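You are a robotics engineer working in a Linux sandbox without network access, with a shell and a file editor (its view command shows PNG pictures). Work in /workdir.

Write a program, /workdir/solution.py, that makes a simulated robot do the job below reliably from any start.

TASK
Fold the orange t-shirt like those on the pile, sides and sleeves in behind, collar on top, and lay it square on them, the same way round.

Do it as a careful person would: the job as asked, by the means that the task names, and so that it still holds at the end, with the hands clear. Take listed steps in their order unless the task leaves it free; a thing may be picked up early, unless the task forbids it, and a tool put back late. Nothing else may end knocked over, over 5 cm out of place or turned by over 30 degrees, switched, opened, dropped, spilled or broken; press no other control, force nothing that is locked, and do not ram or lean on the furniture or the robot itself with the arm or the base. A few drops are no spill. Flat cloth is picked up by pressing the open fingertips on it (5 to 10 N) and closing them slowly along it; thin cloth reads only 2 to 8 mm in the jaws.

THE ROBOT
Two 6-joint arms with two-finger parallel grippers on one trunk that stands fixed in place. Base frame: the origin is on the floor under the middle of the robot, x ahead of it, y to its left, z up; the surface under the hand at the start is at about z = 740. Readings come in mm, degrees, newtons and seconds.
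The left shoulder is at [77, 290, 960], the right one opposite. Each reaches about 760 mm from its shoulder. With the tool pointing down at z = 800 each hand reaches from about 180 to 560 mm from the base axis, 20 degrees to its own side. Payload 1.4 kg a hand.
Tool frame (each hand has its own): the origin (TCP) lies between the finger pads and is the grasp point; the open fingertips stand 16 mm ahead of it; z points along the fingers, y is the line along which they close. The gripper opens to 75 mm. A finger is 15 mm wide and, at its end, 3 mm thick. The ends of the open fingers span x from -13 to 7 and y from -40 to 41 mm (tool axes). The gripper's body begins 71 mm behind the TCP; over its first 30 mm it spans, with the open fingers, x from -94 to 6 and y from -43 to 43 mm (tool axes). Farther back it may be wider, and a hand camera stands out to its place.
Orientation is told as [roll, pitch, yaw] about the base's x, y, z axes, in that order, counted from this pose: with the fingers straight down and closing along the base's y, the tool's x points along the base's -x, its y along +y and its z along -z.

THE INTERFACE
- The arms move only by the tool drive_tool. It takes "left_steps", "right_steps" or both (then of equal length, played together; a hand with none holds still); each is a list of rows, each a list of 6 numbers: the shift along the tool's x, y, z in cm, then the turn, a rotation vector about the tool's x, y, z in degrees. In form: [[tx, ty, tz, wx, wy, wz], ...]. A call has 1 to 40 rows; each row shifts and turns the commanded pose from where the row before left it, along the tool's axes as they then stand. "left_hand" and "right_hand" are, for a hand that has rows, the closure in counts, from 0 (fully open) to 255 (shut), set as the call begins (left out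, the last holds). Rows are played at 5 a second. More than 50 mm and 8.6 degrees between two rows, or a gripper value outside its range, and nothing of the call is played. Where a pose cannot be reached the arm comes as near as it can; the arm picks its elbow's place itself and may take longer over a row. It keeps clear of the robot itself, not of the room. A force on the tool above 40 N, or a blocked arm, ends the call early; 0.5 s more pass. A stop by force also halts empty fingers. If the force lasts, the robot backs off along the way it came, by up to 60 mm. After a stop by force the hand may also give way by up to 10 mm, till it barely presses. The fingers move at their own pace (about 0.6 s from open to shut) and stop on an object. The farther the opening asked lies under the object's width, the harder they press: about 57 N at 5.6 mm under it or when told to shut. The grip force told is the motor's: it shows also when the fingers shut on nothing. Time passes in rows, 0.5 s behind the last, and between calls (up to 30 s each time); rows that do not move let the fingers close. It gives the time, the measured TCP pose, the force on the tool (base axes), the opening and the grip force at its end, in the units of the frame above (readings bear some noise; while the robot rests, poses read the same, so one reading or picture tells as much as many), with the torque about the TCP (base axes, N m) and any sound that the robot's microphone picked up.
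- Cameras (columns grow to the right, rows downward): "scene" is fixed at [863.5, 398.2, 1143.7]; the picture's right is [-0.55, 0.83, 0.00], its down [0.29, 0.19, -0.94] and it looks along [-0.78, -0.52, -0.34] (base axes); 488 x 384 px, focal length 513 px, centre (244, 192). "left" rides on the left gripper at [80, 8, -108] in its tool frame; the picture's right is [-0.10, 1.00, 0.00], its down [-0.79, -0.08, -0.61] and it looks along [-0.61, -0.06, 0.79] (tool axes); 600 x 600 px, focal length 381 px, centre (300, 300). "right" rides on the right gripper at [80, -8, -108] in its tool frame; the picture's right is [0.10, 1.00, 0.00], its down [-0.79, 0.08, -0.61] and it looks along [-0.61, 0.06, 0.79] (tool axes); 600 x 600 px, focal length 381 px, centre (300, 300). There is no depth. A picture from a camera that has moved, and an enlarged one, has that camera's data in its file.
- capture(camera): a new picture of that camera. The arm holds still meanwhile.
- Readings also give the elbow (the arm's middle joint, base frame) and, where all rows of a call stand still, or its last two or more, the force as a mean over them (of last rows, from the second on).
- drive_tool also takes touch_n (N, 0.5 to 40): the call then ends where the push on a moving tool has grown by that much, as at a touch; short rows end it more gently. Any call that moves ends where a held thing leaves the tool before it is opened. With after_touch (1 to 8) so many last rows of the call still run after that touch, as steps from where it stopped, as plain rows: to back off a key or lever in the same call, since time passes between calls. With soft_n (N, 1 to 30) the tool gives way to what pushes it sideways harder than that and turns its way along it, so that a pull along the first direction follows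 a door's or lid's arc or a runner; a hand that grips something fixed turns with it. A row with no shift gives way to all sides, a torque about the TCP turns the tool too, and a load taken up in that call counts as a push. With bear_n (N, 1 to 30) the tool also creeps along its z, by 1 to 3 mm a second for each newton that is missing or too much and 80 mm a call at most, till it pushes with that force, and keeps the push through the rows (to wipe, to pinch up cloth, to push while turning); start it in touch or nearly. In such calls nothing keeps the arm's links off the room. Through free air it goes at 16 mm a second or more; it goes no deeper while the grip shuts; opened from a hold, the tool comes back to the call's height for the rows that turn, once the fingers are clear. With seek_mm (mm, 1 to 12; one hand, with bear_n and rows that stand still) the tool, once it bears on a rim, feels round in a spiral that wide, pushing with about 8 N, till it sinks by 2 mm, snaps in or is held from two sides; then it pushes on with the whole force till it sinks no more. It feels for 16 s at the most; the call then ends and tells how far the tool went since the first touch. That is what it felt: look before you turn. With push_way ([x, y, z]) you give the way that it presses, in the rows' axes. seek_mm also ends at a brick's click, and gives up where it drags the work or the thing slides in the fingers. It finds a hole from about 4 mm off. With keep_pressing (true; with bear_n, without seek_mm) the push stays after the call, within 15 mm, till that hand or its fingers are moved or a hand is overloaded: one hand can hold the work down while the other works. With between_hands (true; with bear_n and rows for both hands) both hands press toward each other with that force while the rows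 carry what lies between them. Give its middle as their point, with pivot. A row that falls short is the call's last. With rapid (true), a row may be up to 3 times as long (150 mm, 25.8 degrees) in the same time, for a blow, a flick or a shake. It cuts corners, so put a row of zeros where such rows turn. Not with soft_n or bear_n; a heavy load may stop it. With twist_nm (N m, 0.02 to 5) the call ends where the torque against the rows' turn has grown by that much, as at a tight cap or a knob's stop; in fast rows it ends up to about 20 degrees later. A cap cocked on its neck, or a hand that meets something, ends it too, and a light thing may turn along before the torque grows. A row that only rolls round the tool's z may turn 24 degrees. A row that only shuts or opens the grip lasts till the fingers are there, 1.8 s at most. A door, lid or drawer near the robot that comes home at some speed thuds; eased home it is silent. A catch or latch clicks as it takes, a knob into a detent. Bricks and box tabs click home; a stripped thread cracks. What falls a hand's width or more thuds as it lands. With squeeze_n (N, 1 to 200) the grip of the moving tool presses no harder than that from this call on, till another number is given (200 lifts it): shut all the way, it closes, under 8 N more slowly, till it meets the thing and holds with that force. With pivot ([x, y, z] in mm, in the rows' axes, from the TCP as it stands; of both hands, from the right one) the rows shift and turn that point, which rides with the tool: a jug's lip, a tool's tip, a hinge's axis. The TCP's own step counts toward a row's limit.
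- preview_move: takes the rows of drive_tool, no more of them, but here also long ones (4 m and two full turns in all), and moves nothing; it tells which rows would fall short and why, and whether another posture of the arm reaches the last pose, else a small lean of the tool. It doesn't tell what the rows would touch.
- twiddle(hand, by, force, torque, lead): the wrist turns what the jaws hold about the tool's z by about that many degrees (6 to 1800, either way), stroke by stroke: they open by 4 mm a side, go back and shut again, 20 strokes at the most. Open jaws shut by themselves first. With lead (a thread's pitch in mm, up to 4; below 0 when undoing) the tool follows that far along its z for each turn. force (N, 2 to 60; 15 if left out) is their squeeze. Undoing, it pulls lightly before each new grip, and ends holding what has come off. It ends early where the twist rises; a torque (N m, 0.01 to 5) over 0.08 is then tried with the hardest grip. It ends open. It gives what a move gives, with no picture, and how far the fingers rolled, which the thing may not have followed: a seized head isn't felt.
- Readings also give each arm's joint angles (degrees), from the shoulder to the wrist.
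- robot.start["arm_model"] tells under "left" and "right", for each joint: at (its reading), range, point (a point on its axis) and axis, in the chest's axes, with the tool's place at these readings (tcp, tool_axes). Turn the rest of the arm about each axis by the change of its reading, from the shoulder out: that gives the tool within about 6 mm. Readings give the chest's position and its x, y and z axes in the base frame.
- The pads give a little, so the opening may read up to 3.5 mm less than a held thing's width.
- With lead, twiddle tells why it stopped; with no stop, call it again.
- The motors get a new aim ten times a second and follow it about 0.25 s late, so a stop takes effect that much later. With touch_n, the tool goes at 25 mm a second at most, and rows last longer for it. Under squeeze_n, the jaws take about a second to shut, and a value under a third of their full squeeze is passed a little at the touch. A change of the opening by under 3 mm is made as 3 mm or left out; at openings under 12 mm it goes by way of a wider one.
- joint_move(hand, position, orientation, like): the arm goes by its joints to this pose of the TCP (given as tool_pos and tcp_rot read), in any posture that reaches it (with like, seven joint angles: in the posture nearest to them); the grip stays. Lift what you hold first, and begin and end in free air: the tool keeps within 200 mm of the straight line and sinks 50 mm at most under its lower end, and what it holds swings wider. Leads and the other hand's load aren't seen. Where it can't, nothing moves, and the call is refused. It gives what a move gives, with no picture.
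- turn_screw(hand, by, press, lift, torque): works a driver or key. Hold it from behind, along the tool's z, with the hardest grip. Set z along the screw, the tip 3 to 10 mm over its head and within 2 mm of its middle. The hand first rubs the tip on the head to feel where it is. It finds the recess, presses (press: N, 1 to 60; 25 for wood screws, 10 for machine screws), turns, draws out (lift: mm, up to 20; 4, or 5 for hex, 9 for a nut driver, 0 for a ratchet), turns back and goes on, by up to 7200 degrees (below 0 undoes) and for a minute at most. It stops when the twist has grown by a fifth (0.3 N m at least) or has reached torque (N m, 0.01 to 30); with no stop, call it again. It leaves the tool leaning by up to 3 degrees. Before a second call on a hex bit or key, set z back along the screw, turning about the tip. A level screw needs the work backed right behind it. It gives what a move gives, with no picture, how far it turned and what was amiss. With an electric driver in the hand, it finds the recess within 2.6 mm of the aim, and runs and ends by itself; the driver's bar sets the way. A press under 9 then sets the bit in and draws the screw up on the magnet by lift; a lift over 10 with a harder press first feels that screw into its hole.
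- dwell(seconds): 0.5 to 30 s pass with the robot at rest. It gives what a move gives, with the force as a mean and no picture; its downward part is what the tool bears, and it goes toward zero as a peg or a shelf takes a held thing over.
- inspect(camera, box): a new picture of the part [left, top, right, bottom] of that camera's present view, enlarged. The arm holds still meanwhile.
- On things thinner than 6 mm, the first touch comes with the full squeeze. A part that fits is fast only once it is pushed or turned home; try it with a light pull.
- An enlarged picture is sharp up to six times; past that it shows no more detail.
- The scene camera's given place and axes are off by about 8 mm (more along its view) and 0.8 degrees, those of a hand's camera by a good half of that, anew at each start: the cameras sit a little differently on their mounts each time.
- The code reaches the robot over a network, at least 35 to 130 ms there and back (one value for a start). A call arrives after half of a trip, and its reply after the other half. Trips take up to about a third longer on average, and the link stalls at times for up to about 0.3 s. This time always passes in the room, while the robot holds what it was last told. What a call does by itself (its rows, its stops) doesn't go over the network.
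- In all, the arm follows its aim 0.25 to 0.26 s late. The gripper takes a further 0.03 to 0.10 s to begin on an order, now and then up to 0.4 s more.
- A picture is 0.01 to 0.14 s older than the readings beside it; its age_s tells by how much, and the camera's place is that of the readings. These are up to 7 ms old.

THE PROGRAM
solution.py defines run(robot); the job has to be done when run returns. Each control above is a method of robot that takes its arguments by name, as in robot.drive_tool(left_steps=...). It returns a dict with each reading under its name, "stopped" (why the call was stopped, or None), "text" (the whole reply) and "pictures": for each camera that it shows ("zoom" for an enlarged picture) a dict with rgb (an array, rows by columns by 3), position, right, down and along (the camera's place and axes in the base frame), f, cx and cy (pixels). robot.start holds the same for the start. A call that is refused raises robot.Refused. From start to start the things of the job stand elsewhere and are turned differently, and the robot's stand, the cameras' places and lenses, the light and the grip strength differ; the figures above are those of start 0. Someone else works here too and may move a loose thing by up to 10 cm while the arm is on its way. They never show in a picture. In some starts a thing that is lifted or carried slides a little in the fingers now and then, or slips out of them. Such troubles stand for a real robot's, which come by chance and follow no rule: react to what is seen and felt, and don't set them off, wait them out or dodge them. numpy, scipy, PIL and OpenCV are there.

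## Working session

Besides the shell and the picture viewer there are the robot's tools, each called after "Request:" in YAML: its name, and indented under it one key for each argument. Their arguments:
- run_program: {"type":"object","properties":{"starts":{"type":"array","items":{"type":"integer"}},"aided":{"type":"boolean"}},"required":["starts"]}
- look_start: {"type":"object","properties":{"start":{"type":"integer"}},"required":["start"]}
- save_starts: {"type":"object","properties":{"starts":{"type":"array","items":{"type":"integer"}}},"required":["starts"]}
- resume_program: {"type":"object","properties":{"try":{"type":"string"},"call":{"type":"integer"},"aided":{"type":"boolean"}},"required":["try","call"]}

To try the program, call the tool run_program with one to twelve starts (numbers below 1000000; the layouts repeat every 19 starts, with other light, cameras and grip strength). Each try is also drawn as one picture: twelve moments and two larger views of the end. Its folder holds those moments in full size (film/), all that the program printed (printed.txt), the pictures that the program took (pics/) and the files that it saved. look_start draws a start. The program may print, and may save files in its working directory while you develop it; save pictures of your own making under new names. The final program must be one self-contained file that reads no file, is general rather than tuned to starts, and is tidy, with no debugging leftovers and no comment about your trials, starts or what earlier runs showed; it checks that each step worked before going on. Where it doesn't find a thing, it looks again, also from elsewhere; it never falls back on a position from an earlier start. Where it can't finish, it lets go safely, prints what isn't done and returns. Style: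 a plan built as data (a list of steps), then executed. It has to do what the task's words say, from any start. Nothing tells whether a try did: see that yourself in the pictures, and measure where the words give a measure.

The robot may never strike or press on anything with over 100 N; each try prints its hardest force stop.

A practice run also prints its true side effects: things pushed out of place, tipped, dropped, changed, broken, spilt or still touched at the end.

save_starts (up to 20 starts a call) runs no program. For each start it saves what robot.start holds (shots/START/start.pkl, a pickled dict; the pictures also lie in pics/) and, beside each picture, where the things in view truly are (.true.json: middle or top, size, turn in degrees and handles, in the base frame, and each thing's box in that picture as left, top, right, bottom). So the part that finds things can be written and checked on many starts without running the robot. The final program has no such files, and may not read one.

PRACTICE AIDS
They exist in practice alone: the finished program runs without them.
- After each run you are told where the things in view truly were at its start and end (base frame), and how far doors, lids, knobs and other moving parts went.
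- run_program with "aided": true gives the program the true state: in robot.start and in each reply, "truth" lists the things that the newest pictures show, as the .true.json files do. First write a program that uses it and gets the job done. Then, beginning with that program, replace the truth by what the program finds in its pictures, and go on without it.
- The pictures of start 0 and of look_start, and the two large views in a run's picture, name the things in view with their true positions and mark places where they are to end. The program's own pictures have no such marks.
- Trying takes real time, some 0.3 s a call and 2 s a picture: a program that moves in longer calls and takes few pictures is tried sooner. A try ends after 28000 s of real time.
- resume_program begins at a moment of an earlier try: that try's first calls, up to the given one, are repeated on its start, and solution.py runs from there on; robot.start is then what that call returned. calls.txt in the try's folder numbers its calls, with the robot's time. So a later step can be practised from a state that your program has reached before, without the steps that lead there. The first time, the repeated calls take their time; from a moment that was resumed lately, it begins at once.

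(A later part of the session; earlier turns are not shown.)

```bash
cd /workdir; wc -l src/*.py; cat src/plan.py
```

```text
  283 src/cal.py
  157 src/carry.py
  467 src/job.py
  180 src/kin.py
  104 src/look.py
   25 src/plan.py
  239 src/rig.py
  205 src/shirt.py
 1660 total

# ---------------------------------------------------------------- the plan

Step = collections.namedtuple("Step", "aim action is_done tries")

PLAN = [
    Step("find the pile", Job.survey, lambda job: job.work_place is not None, 3),
    Step("find the shirt", Job.find_shirt, lambda job: job.shirt is not None, 10),
    Step("spread the shirt out, print up", Job.spread, Job.is_spread, 30),
    Step("fold one side and its sleeve in behind", Job.fold_first_side, lambda job: job.sides_are_folded(1), 12),
    Step("fold the other side and its sleeve in behind", Job.fold_second_side, lambda job: job.sides_are_folded(2), 9),
    Step("fold it in half and lay it square on the pile", Job.fold_and_lay, lambda job: job.laid, 5),
]


def run(robot):
    """Always goes on from the last step whose result is there to be seen."""
    job, tries = Job(robot), collections.Counter()
    while True:
        left = list(itertools.takewhile(lambda step: not step.is_done(job), PLAN[::-1]))[::-1]
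        if not left or any(tries[step] >= step.tries for step in left):
            break
        tries[left[0]] += 1
        job.attempt(left[0].action)
    print("Not done: " + "; ".join(step.aim for step in left) if left else "The shirt lies folded on the pile.")
```

```bash
cd /workdir; cat src/job.py
```

```text
# ---------------------------------------------------------------- the folds, as ways for the hands

HELD_EDGE, HANGING_HEIGHT = 406.0, 465.0
FOLD_ENDS = np.array([43.0, 400.0])
FRONT_AND_BACK, ALL_LAYERS = 2.85, 5.3        # what the jaws read at least with these in them


def moved(places, shift=0.0, stretch=0.0):
    apart = unit(places["left"] - places["right"]) if stretch else 0.0
    return {hand: place + shift + SIDE[hand] * apart * stretch / 2 for hand, place in places.items()}


def side_fold_way(places, inward, z, sizes=(1.0, 1.0)):
    """Lifts the fold line till the side hangs free, and brings it back so that the side goes under."""
    sizes = dict(zip(places, sizes))
    return [station(places, z, 3)] + [
        station(reachable(moved({hand: places[hand] + inward * shift * sizes[hand] for hand in HANDS}, 0, stretch), z + height),
                {hand: z + height * sizes[hand] for hand in HANDS}, care) for shift, height, stretch, care in
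        ((40, 100, 28, 0.3), (150, 188, 42, 0.1), (145, 170, 44, 0.1), (70, 92, 46, 0.3), (-4, 13, 46, 2))]


def carried_fold_way(places, inward, new_places, new_inward, z):
    """The same fold, but the whole shirt is lifted by its line and laid out anew in another place."""
    sag = norm(new_places["left"] - new_places["right"]) - norm(places["left"] - places["right"])
    stops = ((moved(places, 0, sag - 10), inward, 90, 365), (new_places, new_inward, 365, 365), (new_places, new_inward, 355, 325))
    hanging = [station(reachable(moved(spots, towards * shift, 46), z + height), z + height, 0.05)
               for spots, towards, shift, height in stops]
    return side_fold_way(places, inward, z)[:2] + hanging + side_fold_way(new_places, new_inward, z)[3:]


def spreading_way(frame, width, z):
    """Sets the lower end of the hanging shirt down and draws it out, so that the held edge ends at the frame's hem."""
    line = frame.angle + (90 if frame.up[0] > 0 else -90)
    return [station(reachable(abreast(frame.place([down, 0]), line, width), z + height), z + height, care) for down, height, care in
            ((-50, HANGING_HEIGHT, 0.1), (-45, 415, 0.1), (200, 205, 0.1), (340, 78, 0.3), (HELD_EDGE, 22, 1))]


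def half_fold_way(places, z):
    """Lifts the strip by its middle till both halves hang; the growing tilt of the fingers keeps the sleeves in."""
    return [station(moved(places, 0, stretch), z + height, care, tilt)
            for height, stretch, care, tilt in ((0, 0, 6, 44), (110, 6, 2, 58), (265, 10, 2, 74))]


LAYING = ((18, 258, 1, 76), (4, 220, 1, 76), (90, 140, 1, 70), (164, 64, 1, 52), (202, 26, 1.5, 44))
SWINGING = ((130, 262, 1, 70), (185, 262, 1, 70), (240, 262, 1, 70), (185, 262, 1, 70), (125, 245, 1, 70), (125, 130, 1, 70),
            (164, 64, 1, 52), (198, 26, 1.5, 44))


def laying_way(width, pile, stops):
    """Sets the hanging collar down at the pile's collar and lays the rest toward its other end."""
    return [station(abreast(pile.frame.place([down, pile.box[1].mean()]), pile.frame.angle + 90, width), pile.top + height, care, tilt)
            for down, height, care, tilt in stops]


def reach_at(z):
    return np.interp(z, [762, 770, 790, 810, 850, 900, 1000, 1100, 1250], [662, 690, 700, 728, 760, 776, 776, 762, 705])


def reachable(places, z):
    """The places, moved (together, if that will do) till the hands reach them at that height, clear of the trunk."""
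    shifts = grid(np.arange(-240, 241, 6), np.arange(-240, 241, 6))

    def least_shift(spots):
        lacks = [lack for hand, spot in spots.items() for lack in (
            distance(hand, spot + shifts) - reach_at(z), 180 - distance(hand, spot + shifts),
            50 - trunk_distance(at_height(spot + shifts, 860.0)))]
        return shifts[(8 * np.maximum(lacks, 0).sum(0) + norm(shifts)).argmin()]

    return {hand: place + least_shift({hand: place}) for hand, place in moved(places, least_shift(places)).items()}


def best_frames(angles, margins_of):
    """For each heading the cost and the frame in which a list of margins (mm) is met best; the cheapest first."""
    middles, found = grid(np.arange(260, 600, 10), np.arange(-350, 450, 10)), []
    for angle in angles:
        margins = margins_of(lambda *own: middles + Frame((0, 0), angle, MIDDLE).place(own), angle)
        cost = sum(np.exp(np.minimum(-margin / 14, 30)) for margin in margins)
        found.append((cost.min(), Frame(middles[cost.argmin()], angle, MIDDLE)))
    return sorted(found, key=lambda one: one[0])


def fold_hands(angle):
    """The hands that take a fold line's collar end and hem end, for a shirt with that heading."""
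    return HANDS if way(angle)[1] > 0 else HANDS[::-1]


def first_side(angle):
    return 1 if way(angle)[1] > 0 else -1


def fold_places(frame, line, hands):
    """Where those hands take the ends of a fold line, and the direction from it to the shirt's middle."""
    return dict(zip(hands, frame.place(line))), -np.sign(line[0][1]) * frame.left


def find_work_place(table, pile):
    """The frame in which the shirt is best folded: on the table, off the pile and with all folds in reach."""
    def margins_of(at, angle):
        (upper, lower), first = fold_hands(angle), first_side(angle)
        yield from (pinch_margin(upper, at(45, -76 * first), angle), pinch_margin(lower, at(400, -76 * first), angle),
                    pinch_margin(upper, at(20, 76 * first), angle), at(425, 76 * first)[:, 0] - 212,
                    table.inside(at(400, -76 * first)) - 25, pile.gap(at(212, 0)) - 190, 150 - np.abs(at(212, 0)[:, 1]), 50 - abs(angle))
        for side, hand in zip((1, -1), HANDS):
            yield from (pinch_margin(hand, at(220, 55 * side), angle + 90), table.inside(at(424, 90 * side)) + 22,
                        table.inside(at(20, 90 * side)) + 12, table.inside(at(424, BODY_SIDE * side)) + 70,
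                        pile.gap(at(424, 130 * side)), pile.gap(at(424, 90 * side)) - 25, pile.gap(at(15, 90 * side)) - 25,
                        pile.gap(at(280, 130 * side)), pile.gap(at(150, 200 * side)))

    checked = []
    for cost, frame in best_frames(np.r_[-72:-10:8, 16:73:8], margins_of)[:5]:
        side, z = -first_side(frame.angle), pile.bottom
        ways = (side_fold_way(*fold_places(frame, [[45, 76 * side], [400, 76 * side]], fold_hands(frame.angle)), z),
                half_fold_way({hand: frame.place([220, 55 * SIDE[hand]]) for hand in HANDS}, z))
        try:
            checked.append((cost + sum(Carry(stations, pile.floor).cost for stations in ways) / 3, frame))
        except Trouble:
            continue
    if not checked:
        raise Trouble("there is no place where both hands could fold the shirt")
    return min(checked, key=lambda one: one[0])[1]


def spreading_places(table, pile, width, toward, slant):
    """Frames in which to lay the shirt out, toward the robot or away, with its loose end slanting to a side (or 0)."""
    def margins_of(at, angle):
        for hand in HANDS:
            side = SIDE[hand] if toward else -SIDE[hand]
            first, last = at(-45, side * width / 2), at(HELD_EDGE, side * width / 2)
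            yield from (reach_at(pile.bottom + 430) + 10 - distance(hand, first), distance(hand, first) - 170, first[:, 0] - 180,
                        reach_at(pile.bottom + 22) - distance(hand, last), distance(hand, last) - 200, last[:, 0] - 225,
                        pile.gap(last) - 35, pile.gap(at(212, 205 * side)), pile.gap(at(60, 205 * side)),
                        pile.gap(at(212 + 90 * side, 0)) - 100, table.inside(last) + 10, table.inside(at(20, 90 * side)),
                        pinch_margin(hand, at(30, 130 * side)), 355 * way(angle)[1] * slant - 100 * abs(slant))

    return [frame for _, frame in best_frames(np.arange(-30, 31, 5) + (0 if toward else 180), margins_of)[:5]]


# ---------------------------------------------------------------- the job

class Unseen(Trouble):
    """The shirt is in none of the shots."""


class Job:
    def __init__(self, robot):
        self.rig = Rig(robot)
        self.table = self.pile = self.work_place = self.shirt = None
        self.folded, self.trailing, self.edges_held, self.laid = [], None, [], False

    @property
    def z(self):
        return self.rig.table_z

    # ---- looking

    def survey(self):
        """Looks the table over, calibrates the hands on it and finds the pile and the shirt."""
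        rig, shots = self.rig, []
        if not rig.calibration.shots:
            shots += [rig.shot_of(hand, rig.robot.start["pictures"][hand]) for hand in HANDS]
        rig.travel(dict.fromkeys(HANDS, OVERLOOK), FULL_OPENING)
        shots += [rig.shoot(hand) for hand in HANDS]
        for ahead, aside in ((430, 280), (200, 600), (750, 200)):
            for side in (1, -1):
                shots += look_at(rig, around((ahead, aside * side), 380))
            rig.calibration.refine()
            self.pile = self.pile_in(shots)
            if self.pile:
                break
        else:
            raise Trouble("the pile is not to be seen")
        self.table = Table(shots, self.z)
        self.work_place = find_work_place(self.table, self.pile)

    def pile_in(self, shots):
        """Adds close shots of one patch of cloth after the other, till one of them proves to be the pile."""
        table, view = Table(shots, self.z), TopView(shots, TABLE_CHART, self.z + 35)
        patches = [Cloth(view, mask) for mask in patches_of(view, table)[:3]]
        for patch in sorted(patches, key=lambda cloth: -cloth.print_score):
            close = look_at(self.rig, around(patch.middle, 190))
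            shots += close
            try:
                return Pile(close, patch.middle, Table(shots, self.z), self.z)
            except Trouble:
                continue
        return None

    def find_shirt(self):
        """Looks for the shirt on the table; where it is not there, it can only lie on the pile."""
        try:
            self.look(self.work_place.place(MIDDLE), 300)
        except Unseen:
            spots = self.pile.frame.place(grid([120, 185], [-45, 0, 45]))
            self.fetch(spots, self.pile.top + 12)

    def shirt_in(self, shots, chart):
        view = TopView(shots, chart, self.z + 6 + 4 * len(self.folded), self.pile.corners(9))
        masks = patches_of(view, self.table)
        if not masks:
            raise Unseen("the shirt is not to be seen")
        return Cloth(view, masks[0], self.folded)

    def look(self, centre, radius):
        """Finds the shirt about that place, with more shots for as long as a part of its rim is out of sight."""
        shots, wanted, self.shirt = [], around(centre, radius), None
        for elsewhere in ((430, 300), (430, -300), (650, 0), None):
            shots += look_at(self.rig, wanted)
            self.pile.follow(shots[-2:])
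            try:
                rough = self.shirt_in(shots, TABLE_CHART)
            except Unseen:
                if elsewhere is None:
                    raise
                wanted = around(elsewhere, 380)
                continue
            self.shirt = self.shirt_in(shots, chart_around(rough.middle, 400))
            unseen = self.shirt.unseen_rim()
            unseen = unseen[(self.table.inside(unseen) > 12) & (self.pile.gap(unseen) > 45)]
            if len(unseen) < 3:
                return
            wanted = np.vstack([around(spot, 70)[::5] for spot in unseen[::len(unseen) // 6 + 1]])

    # ---- spreading the shirt out

    def in_the_open(self, places, margin):
        return (self.table.inside(places) > margin) & (self.pile.gap(places) > margin + 21)

    def line_is_flat(self, side):
        """Whether the shirt has its full length that far from its middle, as far as the table shows it."""
        collar, hem = self.shirt.ends(side)
        hem_shows = self.in_the_open(self.shirt.frame.place([np.nan_to_num(hem), side]), 6)
        return bool(abs(collar - np.interp(abs(side), *OUTLINE[:5].T[::-1])) < 20
                    and abs(hem - SHIRT_LENGTH - 4) < (24 if hem_shows else 45))

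    def band_is_flat(self):
        """Whether the middle band of the shirt, which will show in the end, lies flat with its front up."""
        return bool(self.shirt and self.shirt.frame and all(map(self.line_is_flat, (-56, 0, 56)))
                    and np.all(np.abs(self.shirt.print_offset) < [25, 20]))

    def side_is_spread(self, side, least=120):
        shows = {down: self.in_the_open(self.shirt.frame.place([down, 130 * side]), 0) for down in (80, 150, 250, 370)}
        return all(self.shirt.edge(side, down) > (least if shown else least - 22) for down, shown in shows.items())

    def is_spread(self):
        if not self.band_is_flat():
            return False
        first = first_side(self.work_place.angle)
        return self.side_is_spread(first) and self.side_is_spread(-first, 85)

    def free_rim(self):
        """Places just inside the shirt's rim where the fingers can press on the table."""
        points = self.shirt.inset(18)
        points = points[self.in_the_open(points, 14)]
        if not len(points):
            raise Trouble("no part of the shirt lies free on the table")
        return points

    def corner_pairs(self, leading=None, width=150, line=None, limit=np.inf):
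        """Places for the hands, the best first: the two corners that lead in a direction, or else the cloth's two ends.

        They lie at least that width apart; with a line, the left hand's place lies that far along it from the other.
        To lead beyond the limit is of no account.
        """
        points = self.free_rim()
        lines = points[:, None] - points
        merit = norm(lines)
        fits = (np.outer(*(pinch_margin(hand, points) > 0 for hand in HANDS)) & (lines[..., 1] > -0.35 * norm(lines))
                & ((norm(lines) if line is None else lines @ line) > width))
        if leading is not None:
            lead = np.minimum(points @ leading, limit)
            merit = lead[:, None] + lead + 0.8 * np.abs(lines @ across(leading))
            fits &= merit > merit.max(initial=-np.inf) - 120
        for _ in range(6):
            if fits.any():
                pair = points[list(np.unravel_index(np.where(fits, merit + 0.05 * lines[..., 1], -np.inf).argmax(), fits.shape))]
                fits &= ~np.outer(*(norm(points - place) < 25 for place in pair))
                yield dict(zip(HANDS, pair))

    def holds(self):
        """Edges of the shirt with places for the hands, the best first: its sides (1 and -1) and its hem (0) take turns."""
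        frame, first = self.shirt.frame, first_side(self.work_place.angle)
        if frame:
            easier = 1 if frame.left[1] > 0 else -1
            for edge in [edge for edge in (first * easier, -first * easier, 0) if edge not in self.edges_held[-2:]] + [0]:
                pairs = (self.corner_pairs(edge * frame.left, 220, first * frame.up, edge * frame.left @ frame.origin + 128)
                         if edge else self.corner_pairs(-frame.up))
                yield from ((edge, places) for places in pairs)
        if self.trailing is not None:
            for leading in (self.trailing, across(self.trailing), -across(self.trailing)):
                yield from ((None, places) for places in self.corner_pairs(leading, width=240))
        yield from ((None, places) for places in self.corner_pairs())

    def pull_taut(self, stop):
        """Moves the hands apart till the cloth pulls on them, and gives the width at which it just hangs straight."""
        rig = self.rig
        widths = np.arange(stop[4], 640, 35)
        carry = Carry([np.r_[stop[:4], width, stop[5:]] for width in widths], self.pile.floor, 90, HANDS, rig.held(HANDS))
        for index, width in enumerate(widths):
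            if index:
                carry.go_to(rig, index)
            pull = (rig.force("right") - rig.force("left"))[:2] @ way(stop[3]) / 2
            if pull > 2.6:
                break
        return width - min(45, 9 * max(pull - 1.5, 0))

    def spread(self):
        """Takes the shirt up by two corners, lets it hang and lays it out with its print on top."""
        rig, shirt, z, floor = self.rig, self.shirt, self.z, self.pile.floor
        above = np.array([430.0, self.work_place.place(MIDDLE)[1] / 2])
        self.folded = []
        for edge, places in self.holds():
            hanging = abreast(above, 90, norm(places["left"] - places["right"]) - 20)
            try:
                carry = Carry([station(places, z, 1), station(places, z + 150, 0.1), station(hanging, z + HANGING_HEIGHT, 0.5)], floor, 90)
                break
            except Trouble:
                continue
        else:
            return self.fetch(self.free_rim(), z)
        self.edges_held.append(edge)
        self.trailing = None
        top_faces_away = (carry.stations[0, :2] - shirt.middle) @ across(way(carry.stations[0, 3])) > 0
        carry.pick_up(rig, 38, FRONT_AND_BACK - 0.4)
        carry.go_to(rig, -1)
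        width = self.pull_taut(carry.stations[-1])
        frames = spreading_places(self.table, self.pile, width, top_faces_away == shirt.front_up,
                                  first_side(self.work_place.angle) * (edge == 0))
        hanging = station(abreast(above, 90, width), z + HANGING_HEIGHT)
        carry = first_carry(([hanging] + spreading_way(frame, width, z) for frame in frames), floor, 90, HANDS, rig.held(HANDS))
        carry.lay_down(rig, 30)
        first, last = carry.stations[[1, -1], :2]
        self.trailing = unit(first - last)
        self.look(last + 200 * self.trailing, 320)

    # ---- folding

    def sides_are_folded(self, count):
        def is_right(side):
            if side not in self.folded:
                return self.side_is_spread(side)
            return all(abs(self.shirt.edge(side, down) - STRIP_SIDE) < 22 for down in range(60, 390, 40))

        return len(self.folded) == count and self.band_is_flat() and is_right(1) and is_right(-1)

    def fold_first_side(self):
        """Folds a side, with its sleeve, in behind while it takes the shirt to the work place."""
        side, half = first_side(self.work_place.angle), self.pile.size[1] / 2
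        if abs(wrap(self.shirt.frame.angle - self.work_place.angle)) > 105:
            return self.spread()
        self.tuck_under(side, [half - 14 + side * np.clip(self.shirt.print_offset[1], -6, 6), half - 14], self.work_place)

    def fold_second_side(self):
        side, width = -self.folded[0], self.pile.size[1]
        self.tuck_under(side, [width - less - np.mean([self.shirt.edge(-side, down) for down in downs])
                               for less, downs in ((26, (70, 110, 150)), (26, (290, 330, 370)))])

    def tuck_under(self, side, outs, new_frame=None):
        """Folds a side under, along a line that lies that far out at the collar and at the hem."""
        hands, outs = fold_hands(self.work_place.angle), side * np.array(outs)
        ends = np.array([self.shirt.ends(out)[end] for end, out in enumerate(outs)]) + [22, -24]

        def way_from(insets):
            here = fold_places(self.shirt.frame, np.c_[ends + insets, outs], hands)
            if new_frame is None:
                return side_fold_way(*here, self.z, (1.06, 0.76))
            return carried_fold_way(*here, *fold_places(new_frame, np.c_[FOLD_ENDS + insets, outs], hands), self.z)

        try:
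            if not np.all(np.abs(ends - FOLD_ENDS) < 45):
                raise Trouble("the fold line is not laid out")
            carry = first_carry(map(way_from, ((0, 0), (18, 0), (0, -18), (36, 0), (0, -36))), self.pile.floor)
        except Trouble:
            return self.spread()
        carry.pick_up(self.rig, 44, FRONT_AND_BACK if new_frame else FRONT_AND_BACK - 0.4)
        self.trailing, self.edges_held = None, []
        carry.lay_down(self.rig, 20)
        self.folded = [side] if new_frame else [-side, side]
        self.look((new_frame or self.shirt.frame).place(MIDDLE), 290)

    def half_fold_carry(self):
        """The way from the strip's middle to the pile, and whether the pile is so far off that it takes a swing."""
        shirt, pile = self.shirt, self.pile
        down = shirt.ends(0)[0] - OUTLINE[0, 0] + pile.size[0] + 2
        for inset, stops in ((36, LAYING), (24, LAYING), (24, SWINGING)):
            places = {hand: shirt.frame.place([down, SIDE[hand] * (shirt.edge(SIDE[hand], down) - inset)]) for hand in HANDS}
            lift, swings = half_fold_way(places, self.z), stops is SWINGING
            try:
                return Carry(lift + laying_way(lift[-1][4] - 8 * swings, pile, stops), pile.floor, rapid=swings * (len(stops) + 1)), swings
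            except Trouble:
                continue
        raise Trouble("the hands cannot take the shirt to the pile")

    def fold_and_lay(self):
        """Lifts the strip by its middle, so that the lower half goes behind, and lays it on the pile."""
        rig = self.rig
        self.pile = Pile(look_at(rig, around(self.pile.middle, 190)), self.pile.middle, self.table, self.z)
        carry, swings = self.half_fold_carry()
        carry.pick_up(rig, 68, ALL_LAYERS)
        self.folded, self.shirt = [], None
        carry.go_to(rig, 2, 140)
        carry.go_to(rig, 3, 140)
        if swings:
            rig.robot.dwell(seconds=1.5)
            carry.swing_to(rig, -3)
        carry.lay_down(rig)
        self.laid = self.lies_square(look_at(rig, around(self.pile.middle, 190)))

    def lies_square(self, shots):
        """Whether the shots show the shirt's print above the pile's, with no cloth sticking out."""
        pile = self.pile
        height, frame = locate_print(shots, pile.middle, pile.top + 30)
        if frame is None:
            return False
        view = TopView(shots, chart_around(pile.middle, 260), pile.top + 15)
        rim = rim_of(patches_of(view, self.table)[0], view.chart)[0]
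        offset = pile.frame.own(frame.place(PRINT_MIDDLE)) - PRINT_MIDDLE
        return bool(height > pile.top + 8 and np.abs(offset).max() < 28 and abs(wrap(frame.angle - pile.frame.angle)) < 12
                    and pile.gap(rim).max() < 28)

    # ---- after trouble

    def fetch(self, points, z):
        """Takes the shirt by one of these points with one hand, where both cannot get at it."""
        merits = {hand: np.minimum(pinch_margin(hand, points), 40) * 5 + norm(points - points.mean(0)) for hand in HANDS}
        hand = max(HANDS, key=lambda one: merits[one].max())
        place = points[merits[hand].argmax()]
        Carry([station({hand: place}, z + height) for height in (0, 60)], self.pile.floor, 0, (hand,)).pick_up(self.rig, 40)
        self.draw_out(hand)

    def draw_out(self, hand):
        """Lays what one hand holds out in a line across the work place."""
        rig, middle = self.rig, self.work_place.place(MIDDLE)
        place, onward = pose_of(hand, rig.joints(hand))[0], way(62 * SIDE[hand])
        stops = [(place[:2], place[2] - self.z + 10), (place[:2], 380), (middle - 230 * onward, 500),
                 (middle - 230 * onward, 440), (middle, 220), (middle + 240 * onward, 30)]
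        self.folded, self.trailing = [], None
        Carry([station(reachable({hand: spot}, self.z + height), self.z + height) for spot, height in stops],
              self.pile.floor, 0, (hand,), rig.held((hand,))).lay_down(rig, 36)
        self.look(middle, 340)

    def let_go(self, hands):
        rig = self.rig
        rig.set_fingers(hands, 36)
        lifted = {hand: shifted(hand, rig.joints(hand), 50 * UP) for hand in hands}
        if all(slack(joints) > 0 for joints in lifted.values()):
            rig.follow({hand: joints[None] for hand, joints in lifted.items()})

    def recover(self):
        """Puts down whatever the hands still hold, and looks again."""
        rig = self.rig
        holding = [hand for hand in HANDS[::-1] if holds_cloth(rig, hand) and rig.tip(hand)[2] > self.z + 40][:1]
        self.let_go([hand for hand in HANDS if hand not in holding])
        if holding:
            rig.travel({OTHER[holding[0]]: PARKED})
            self.draw_out(holding[0])
        elif self.work_place:
            self.look(self.work_place.place(MIDDLE), 340)

    def attempt(self, action):
        """Does a step; after trouble it gets the hands free again."""
        for next_action in (action, Job.recover, Job.recover):
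            try:
                return next_action(self)
            except Trouble as trouble:
                print("Trouble:", trouble)
        self.shirt = None
```

```bash
cd /workdir; cat src/carry.py src/rig.py
```

```text
# ---------------------------------------------------------------- handling cloth

STIFFNESS = np.array([100.0, 100.0, 135.0, 50.0, 35.0, 35.0])      # of the joints, N m a radian
PINCH_FORCE, LEAST_CLOTH = 6.5, 0.7
PARKED = np.array([-70.0, -22.0, 100.0, 78.0, 90.0, 0.0])
HOVER = np.array([0.0, 0.0, 55.0, 0.0, 0.0, 0.0])


def shifted(hand, joints, shift):
    place, axes = pose_of(hand, joints)
    return joints_for(hand, place + shift, axes)


def pressed(hand, joints, force):
    """The joint angles to ask for, so that the soft arm presses down with that force at this pose."""
    rise = (pose_of(hand, joints + np.eye(6) * 0.1)[0] - pose_of(hand, joints)[0])[:, 2] / math.radians(0.1) / 1000
    return joints - np.degrees(rise * force / STIFFNESS)


def miss_of(rig, hand):
    """What the hand lacks of the place that it was sent to."""
    return np.clip(pose_of(hand, rig.joints(hand))[0] - rig.tip(hand), -15, 15)


def holds_cloth(rig, hand):
    return LEAST_CLOTH < rig.width(hand) < 17.0


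def check_hold(rig, hands):
    for hand in hands:
        if not holds_cloth(rig, hand):
            raise Trouble(f"the {hand} hand holds no cloth")


def press_and_shut(rig, goals, opening):
    """Presses the open fingertips on the cloth and shuts them along it."""
    rig.follow({hand: shifted(hand, joints, 24 * UP)[None] for hand, joints in goals.items()}, opening=opening)
    skid = {hand: 9.0 * pose_of(hand, joints)[1][:, 2] * [1, 1, 0] for hand, joints in goals.items()}
    aims = {hand: shifted(hand, joints, miss_of(rig, hand) * [1, 1, 0.6] - skid[hand]) for hand, joints in goals.items()}
    rig.play({hand: np.array([shifted(hand, joints, 16 * UP), shifted(hand, joints, 5 * UP),
                              pressed(hand, joints, PINCH_FORCE / 2), pressed(hand, joints, PINCH_FORCE)])
              for hand, joints in aims.items()})
    rig.set_fingers(goals, 0.0)
    rig.play({hand: np.array([aims[hand], shifted(hand, joints, 10 * UP)]) for hand, joints in goals.items()})


def pinch(rig, goals, opening, thickness):
    """Pinches the cloth up; a hand that gets less than that thickness tries again with its fingers farther apart."""
    press_and_shut(rig, goals, opening)
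    for wider in (12, 24):
        again = {hand: joints for hand, joints in goals.items() if rig.width(hand) < thickness}
        if again:
            rig.set_fingers(again, 24.0)
            press_and_shut(rig, again, min(opening + wider, FULL_OPENING))
    check_hold(rig, goals)


def pinch_margin(hand, places, yaw=None):
    """Roughly how far the places lie within the hand's reach for a pinch with about that yaw."""
    twist = 0.0 if yaw is None else np.abs(wrap(yaw - outward(hand, places), 180)) - 15
    reach = np.interp(twist, [0, 30, 45, 60, 75, 90], [665, 648, 622, 592, 548, 518])
    from_trunk = trunk_distance(at_height(places, 860.0)) - 105
    return np.minimum(reach - distance(hand, places), np.minimum(from_trunk, distance(hand, places) - 200))


def station(places, heights, care=0.0, tilt=0.0):
    """A stop on the hands' way: their middle, the line between them, how much their attitude matters, and their tilt."""
    heights = heights if isinstance(heights, dict) else dict.fromkeys(places, heights)
    ends = [at_height(places[hand], heights[hand]) for hand in HANDS if hand in places]
    line = ends[0] - ends[-1]
    return np.r_[np.mean(ends, 0), heading(line), norm(line[:2]), line[2], care, tilt]


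def abreast(middle, angle, width):
    return {hand: middle + SIDE[hand] * way(angle) * width / 2 for hand in HANDS}


class Carry:
    """The way of one or both hands through stations; without twist the fingers close across the line between them.

    It begins with a pinch at the first station, unless the hands hold on already at the joint angles `held`.
    """

    def __init__(self, stations, floor, twist=0.0, hands=HANDS, held=None, rapid=0):
        self.stations = stations = np.array(stations)
        stations[:, 3] = np.unwrap(stations[:, 3], period=360)
        legs = np.abs(np.diff(stations, axis=0))
        self.marks = np.r_[0, np.cumsum(np.ceil((norm(legs[:, :3]) + legs[:, 4] / 2) / 90 + legs[:, 3] / 40 + 1e-6))].astype(int)
        way_points = np.column_stack([np.interp(np.arange(self.marks[-1] + 1), self.marks, column) for column in stations.T])
        half = at_height(way(way_points[:, 3]) * way_points[:, 4:5], way_points[:, 5]) / 2
        paths = {hand: np.c_[way_points[:, :3] + SIDE[hand] * half, way_points[:, [3, 6, 7]] + [twist, 0, 0]] for hand in hands}
        plans, trouble = [], None
        for lead_in, pinches in [({hand: paths[hand][:1] for hand in hands}, [])] if held else self.approaches(paths):
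            try:
                tracks, cost = plan_tracks({hand: np.vstack([lead_in[hand], path[1:], path[-1] + HOVER])
                                            for hand, path in paths.items()}, floor, held, rapid)
            except Trouble as refusal:
                trouble = refusal
                continue
            plans.append((cost + 4 * len(pinches[1:]), tracks, pinches))
            if stations[0, 4] > 240:
                break
        if not plans:
            raise trouble
        self.cost, self.tracks, self.pinches = min(plans, key=lambda plan: plan[0])
        self.marks += self.pinches[-1][0] if self.pinches else 0
        self.at = self.marks[0] if self.pinches else -1

    @staticmethod
    def approaches(paths):
        """Waypoints up to the first station, and who pinches at which: together, or in turn."""
        yield {hand: [path[0] + HOVER, path[0]] for hand, path in paths.items()}, [(1, tuple(paths))]
        for first in paths if len(paths) == 2 else ():
            second, loose = OTHER[first], np.array([1, 1, 1, 1, 0.05, 1])
            here, there = paths[first][0], paths[second][0]
            waiting = [there * loose + [0, SIDE[second] * aside, height, 0, 0, 0] for aside, height in ((150, 150), (150, 150), (50, 90))]
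            yield ({first: [here + HOVER, here] + [here * loose + HOVER / 5] * 3,
                    second: waiting + [there + HOVER, there]}, [(1, (first,)), (4, (second,))])

    def pick_up(self, rig, opening, thickness=LEAST_CLOTH):
        rig.travel({hand: self.tracks[hand][0] if hand in self.tracks else PARKED for hand in HANDS}, opening)
        done = 0
        for index, hands in self.pinches:
            if index > done + 1:
                rig.follow({hand: track[np.r_[done + 1:index, index - (hand in hands)]] for hand, track in self.tracks.items()})
            pinch(rig, {hand: self.tracks[hand][index] for hand in hands}, opening, thickness)
            done = index

    def go_to(self, rig, stop, speed=TRAVEL_SPEED):
        rig.follow({hand: track[self.at + 1:self.marks[stop] + 1] for hand, track in self.tracks.items()}, speed)
        self.at = self.marks[stop]
        check_hold(rig, self.tracks)

    def swing_to(self, rig, stop):
        """Goes through the stations up to that one, each in the time of one row."""
        rows = [mark for mark in self.marks if self.at < mark <= self.marks[stop]]
        rig.play({hand: track[rows] for hand, track in self.tracks.items()}, rapid=True)
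        self.at = self.marks[stop]

    def lay_down(self, rig, opening=24.0):
        self.go_to(rig, -1)
        rig.set_fingers(self.tracks, opening)
        rig.follow({hand: [shifted(hand, track[-2], -28 * pose_of(hand, track[-2])[1][:, 2]), track[-1]]
                    for hand, track in self.tracks.items()})


def first_carry(options, *arguments):
    """The first of several lists of stations that the arms can follow."""
    trouble = Trouble("there is no way to take hold of the shirt")
    for stations in options:
        try:
            return Carry(stations, *arguments)
        except Trouble as refusal:
            trouble = refusal
    raise trouble


# ---------------------------------------------------------------- moving

class Trouble(Exception):
    """A step did not work out; the plan decides how to go on."""


ROW_TIME, ROW_TURN, TRAVEL_SPEED = 0.2, 7.4, 210.0
FRICTION_LAG = np.array([0.17, 0.55, 0.35, 0.25, 0.35, 0.35])
ARMS_GAP, TRUNK_GAP, FLOOR_GAP = 62.0, 42.0, 9.0
ATTITUDES = grid(np.arange(-180, 180, 15), [-62, -45, -30, -15, 0, 8, 16, 24, 31, 38, 44, 55, 67, 80, 95, 110], [0])
FAR_ATTITUDES = grid([-45, -30, -18, -8, 0, 8, 18, 30, 45], [62, 75, 86, 96, 106], np.arange(-88, 89, 22))
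PINCH_TILT = 44.0                             # lets two hands pinch a hand's width apart
BULKY = np.r_[4:15, 18, 19]                   # the balls from the forearm on, without the fingers


def through(points, pieces=12):
    """A finely drawn polyline through the given points."""
    points = np.asarray(points, float)
    ticks = np.linspace(0, len(points) - 1, (len(points) - 1) * pieces + 1)
    return np.column_stack([np.interp(ticks, np.arange(len(points)), column) for column in points.T])


def rows_of(tracks, speed):
    """Resamples finely drawn joint tracks into rows that all hands play together."""
    span = 0.0
    for hand, track in tracks.items():
        place, axes = pose_of(hand, track, TCP)
        turned = norm(turn_of(axes[:-1].transpose(0, 2, 1) @ axes[1:]))
        span = np.maximum(span, np.maximum(norm(np.diff(place, axis=0)) / (speed * ROW_TIME), turned / ROW_TURN))
    clock = np.r_[0.0, np.cumsum(span + 1e-6)]
    ticks = np.linspace(0, clock[-1], math.ceil(clock[-1]) + 1)[1:]
    return {hand: np.column_stack([np.interp(ticks, clock, q) for q in track.T]) for hand, track in tracks.items()}


class Postures:
    """The ways in which a hand can reach a waypoint, with their costs for the hand one way round and the other.

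    A waypoint is x, y, z, the heading of the ridge of cloth in the jaws, how much that matters, and the fingers'
    wanted tilt along the ridge toward the other hand (0 leaves it free).
    """

    def __init__(self, hand, waypoint, floor):
        ridge, care, tilt = waypoint[3:]
        far = FAR_ATTITUDES[(FAR_ATTITUDES[:, 2] == 0) | (tilt > 0)] + [outward(hand, waypoint) - ridge, 0, 0]
        twist, lean, roll = (np.vstack([ATTITUDES, far]) if distance(hand, waypoint) > 600 else ATTITUDES).T
        joints = joints_for(hand, waypoint[:3], attitude(ridge + twist, lean, roll))
        fits = np.flatnonzero(slack(joints) > 4.0)
        spheres = balls(hand, joints[fits])[:, BULKY]
        room = np.minimum((spheres[..., 2] - BALL_RADII[BULKY] - floor(spheres)).min(1) - FLOOR_GAP,
                          trunk_gap(hand, joints[fits]) - TRUNK_GAP)
        fits = fits[room > 0]
        if not len(fits):
            raise Trouble(f"the {hand} hand cannot reach {np.round(waypoint[:3])}")
        self.joints = joints[fits]
        axes = links(hand, self.joints)[-1]
        self.axes = axes.reshape(-1, 9)
        self.spheres = balls(hand, self.joints)[:, 2:].astype(np.float32)
        if tilt:
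            level, rise = way(tilt - PINCH_TILT)
            wanted = at_height(-SIDE[hand] * way(ridge) * level, rise) @ axes[..., ::2]
            twists = [np.degrees(np.arccos(np.clip(wanted @ way(angle), -1, 1))) for angle in (180 - PINCH_TILT, PINCH_TILT - 14)]
        else:
            twists = [np.abs(wrap(twist[fits] + flip)) for flip in (0, 180)]
        strain = 0.1 * (lean[fits] / 45) ** 2 + np.abs(roll[fits]) / 200 + 0.5 / slack(self.joints)
        self.costs = [strain + care * ((twist / 45) ** 2 + 2000 * (twist > 100)) for twist in twists]

    def gaps(self, other):
        apart = cdist(self.spheres.reshape(-1, 3), other.spheres.transpose(1, 0, 2).reshape(-1, 3))
        apart = (apart.reshape(self.spheres.shape[:2] + (-1,)) - WIDE_RADII[2:, None]).min(1)
        return (apart.reshape(len(apart), -1, len(other.joints)) - WIDE_RADII[2:, None]).min(1)

    def steps_from(self, other, rapid):
        too_far = rapid and cdist(self.axes, other.axes) > math.sqrt(8) * math.sin(math.radians(25.4 / 2))
        return (cdist(self.joints, other.joints, "sqeuclidean") / 45 ** 2 + 20 * too_far).astype(np.float32)


def plan_tracks(paths, floor, start=None, rapid=0):
    """The cheapest joint tracks along the hands' waypoints that keep the arms apart, and their cost.

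    Each of the last `rapid` legs is to fit into one rapid row.
    """
    options = [[Postures(hand, waypoint, floor) for waypoint in path] for hand, path in paths.items()]
    for hand, line in zip(paths if start else (), options):
        line[0].costs = [cost + (norm(line[0].joints - start[hand]) / 20) ** 2 for cost in line[0].costs]
    crowding = [np.maximum(0, ARMS_GAP - both[0].gaps(both[1])) ** 2 / 12 if len(both) == 2 else 0.0
                for both in zip(*options)]
    steps = [[line[k].steps_from(line[k - 1], k >= len(line) - rapid) for k in range(1, len(line))] for line in options]
    best = None
    for flips in np.ndindex((2,) * len(paths)):
        totals = []
        for k, both in enumerate(zip(*options)):
            total = totals[-1] if k else 0.0
            if k and len(both) == 1:
                total = (steps[0][k - 1] + total).min(1)
            elif k:
                rows, columns = (np.argsort(total.min(axis))[:40] for axis in (1, 0))
                total = (steps[0][k - 1][:, rows, None] + total[np.ix_(rows, columns)]).min(1)
                total = (total[:, :, None] + steps[1][k - 1].T[columns]).min(1)
            totals.append(total + crowding[k] + sum(np.ix_(*(one.costs[flip] for one, flip in zip(both, flips)))))
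        if best is None or totals[-1].min() < best[-1].min():
            best = totals
    if best[-1].min() > 100:
        raise Trouble("the hands would wring the cloth or meet each other")
    picks = []
    for k in reversed(range(len(best))):
        onward = sum(np.ix_(*(line[k][pick] for line, pick in zip(steps, picks[0])))) if picks else 0.0
        picks.insert(0, np.unravel_index((best[k] + onward).argmin(), best[k].shape))
    tracks = {hand: np.array([one.joints[pick[i]] for one, pick in zip(options[i], picks)]) for i, hand in enumerate(paths)}
    if len(tracks) == 2 and arms_gap({hand: through(track, 3) for hand, track in tracks.items()}).min() < ARMS_GAP - 12:
        raise Trouble("the arms would be in each other's way")
    return tracks, best[-1].min()


class Rig:
    """The robot, moved in calibrated coordinates."""

    def __init__(self, robot):
        self.robot, self.reply = robot, robot.start
        self.calibration = Calibration()
        self.order, self.aim, self.trend = {}, {}, {}
        self.take_readings_as_orders(HANDS)

    @property
    def table_z(self):
        return self.calibration.table_z

    def read_pose(self, hand):
        axes = Rotation.from_euler("xyz", self.reply[hand + "_tcp_rot"], degrees=True).as_matrix() @ DOWN
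        return np.array(self.reply[hand + "_tool_pos"], float), axes

    def read_joints(self, hand):
        return joints_for(hand, *self.read_pose(hand), TCP)

    def corrected(self, hand, joints):
        return joints + self.calibration.joint_error(hand, joints)

    def joints(self, hand):
        """The true joint angles that the hand was last sent to."""
        return self.corrected(hand, self.aim[hand])

    def held(self, hands):
        return {hand: self.joints(hand) for hand in hands}

    def tip(self, hand):
        return pose_of(hand, self.corrected(hand, self.read_joints(hand)))[0]

    def width(self, hand):
        return self.reply[hand + "_gripper_width"]

    def force(self, hand):
        return np.array(self.reply.get(hand + "_mean force", self.reply[hand + "_ft_force"]), float)

    def take_readings_as_orders(self, hands):
        for hand in hands:
            self.order[hand], self.aim[hand], self.trend[hand] = self.read_pose(hand), self.read_joints(hand), np.zeros(6)

    def step_to(self, hand, joints, stride):
        """The row that takes the hand's order to true joint angles, ahead of friction."""
        error = self.calibration.joint_error
        aim = joints - error(hand, joints - error(hand, joints))
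        self.trend[hand], self.aim[hand] = np.clip(self.trend[hand] + aim - self.aim[hand], -1, 1), aim
        place, axes = self.order[hand]
        goal = pose_of(hand, np.clip(aim + FRICTION_LAG * self.trend[hand], LOW, HIGH), TCP)
        shift, turned = axes.T @ (goal[0] - place), turn_of(axes.T @ goal[1])
        share = 1 / max(1, norm(shift) / (49.8 * stride), norm(turned) / (8.55 * stride))
        self.order[hand] = place + axes @ shift * share, axes @ turn(turned * share)
        return (np.r_[shift / 10, turned] * share).tolist()

    def drive(self, steps, opening=None, **options):
        """Plays rows; False if one of them fell short."""
        for hand, rows in steps.items():
            options[hand + "_steps"] = rows
            if opening is not None:
                options[hand + "_hand"] = int(round(255 * (1 - opening / FULL_OPENING)))
        try:
            self.reply = self.robot.drive_tool(**options)
            fault = self.reply["stopped"]
        except self.robot.Refused as refusal:
            fault = str(refusal)
        short = any("out of reach" in key for key in self.reply)
        if fault or short:
            self.take_readings_as_orders(steps)
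        if fault:
            raise Trouble(f"a move was cut short: {fault}")
        return not short

    def play(self, rows, opening=None, **options):
        """Drives the hands through rows of joint angles, going on past a row that falls a little short."""
        count, first, shortfalls = len(next(iter(rows.values()))), 0, 0
        stride = 3 if options.get("rapid") else 1
        while first < count:
            batch = {hand: joints[first:first + 40] for hand, joints in rows.items()}
            if self.drive({hand: [self.step_to(hand, q, stride) for q in batch[hand]] for hand in rows}, opening, **options):
                first += 40
                continue
            shortfalls += 1
            first += 1 + sum(norm(batch[hand] - self.joints(hand)) for hand in rows).argmin()
            if shortfalls > 5:
                raise Trouble("the arms cannot follow their way")

    def follow(self, tracks, speed=TRAVEL_SPEED, opening=None, **options):
        """Drives the hands from where they are along tracks of joint angles."""
        tracks = {hand: through(np.vstack([self.joints(hand), track]), 6) for hand, track in tracks.items()}
        self.play(rows_of(tracks, speed), opening, **options)

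    def travel(self, goals, opening=None):
        """Takes empty hands to joint angles, keeping clear of each other, the trunk and the cloth."""
        now = {hand: self.joints(hand) for hand in HANDS}
        end = {hand: goals.get(hand, now[hand]) for hand in HANDS}
        best = None
        for detours in grid(range(4), range(4)).astype(int):
            tracks, gaps = {}, []
            for hand, detour in zip(HANDS, detours):
                middle = (now[hand] + end[hand]) / 2
                middle += ([0] * 6, [0, -12, -5, 0, 0, 0], [-18, -14, 0, 0, 0, 0], [-40, -25, 5, 0, 0, 0])[detour]
                tracks[hand] = through([now[hand], middle, end[hand]])
                low = (balls(hand, tracks[hand])[..., 2] - BALL_RADII).min(1)
                gaps += [trunk_gap(hand, tracks[hand]), 35.0 + low - min(low[0], low[-1], self.table_z + 110)]
            gaps.append(arms_gap(tracks) - 30.0)
            fault = sum(max(0.0, min(30.0, gap[0], gap[-1]) - gap.min()) for gap in gaps)
            if best is None or fault + detours.sum() < best[0]:
                best = fault + detours.sum(), tracks
            if best[0] < 1:
                break
        self.play(rows_of(best[1], TRAVEL_SPEED), opening)

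    def set_fingers(self, hands, opening):
        self.drive({hand: [[0.0] * 6] for hand in hands}, opening)

    def shot_of(self, hand, picture):
        shot = Shot(hand, picture, self.read_joints(hand))
        shot.hide_balls(balls(OTHER[hand], self.read_joints(OTHER[hand])), BALL_RADII + 8)
        self.calibration.add(shot, self.width(hand) > FULL_OPENING - 1)
        return shot

    def shoot(self, hand):
        return self.shot_of(hand, self.robot.capture(camera=hand)["pictures"][hand])
```

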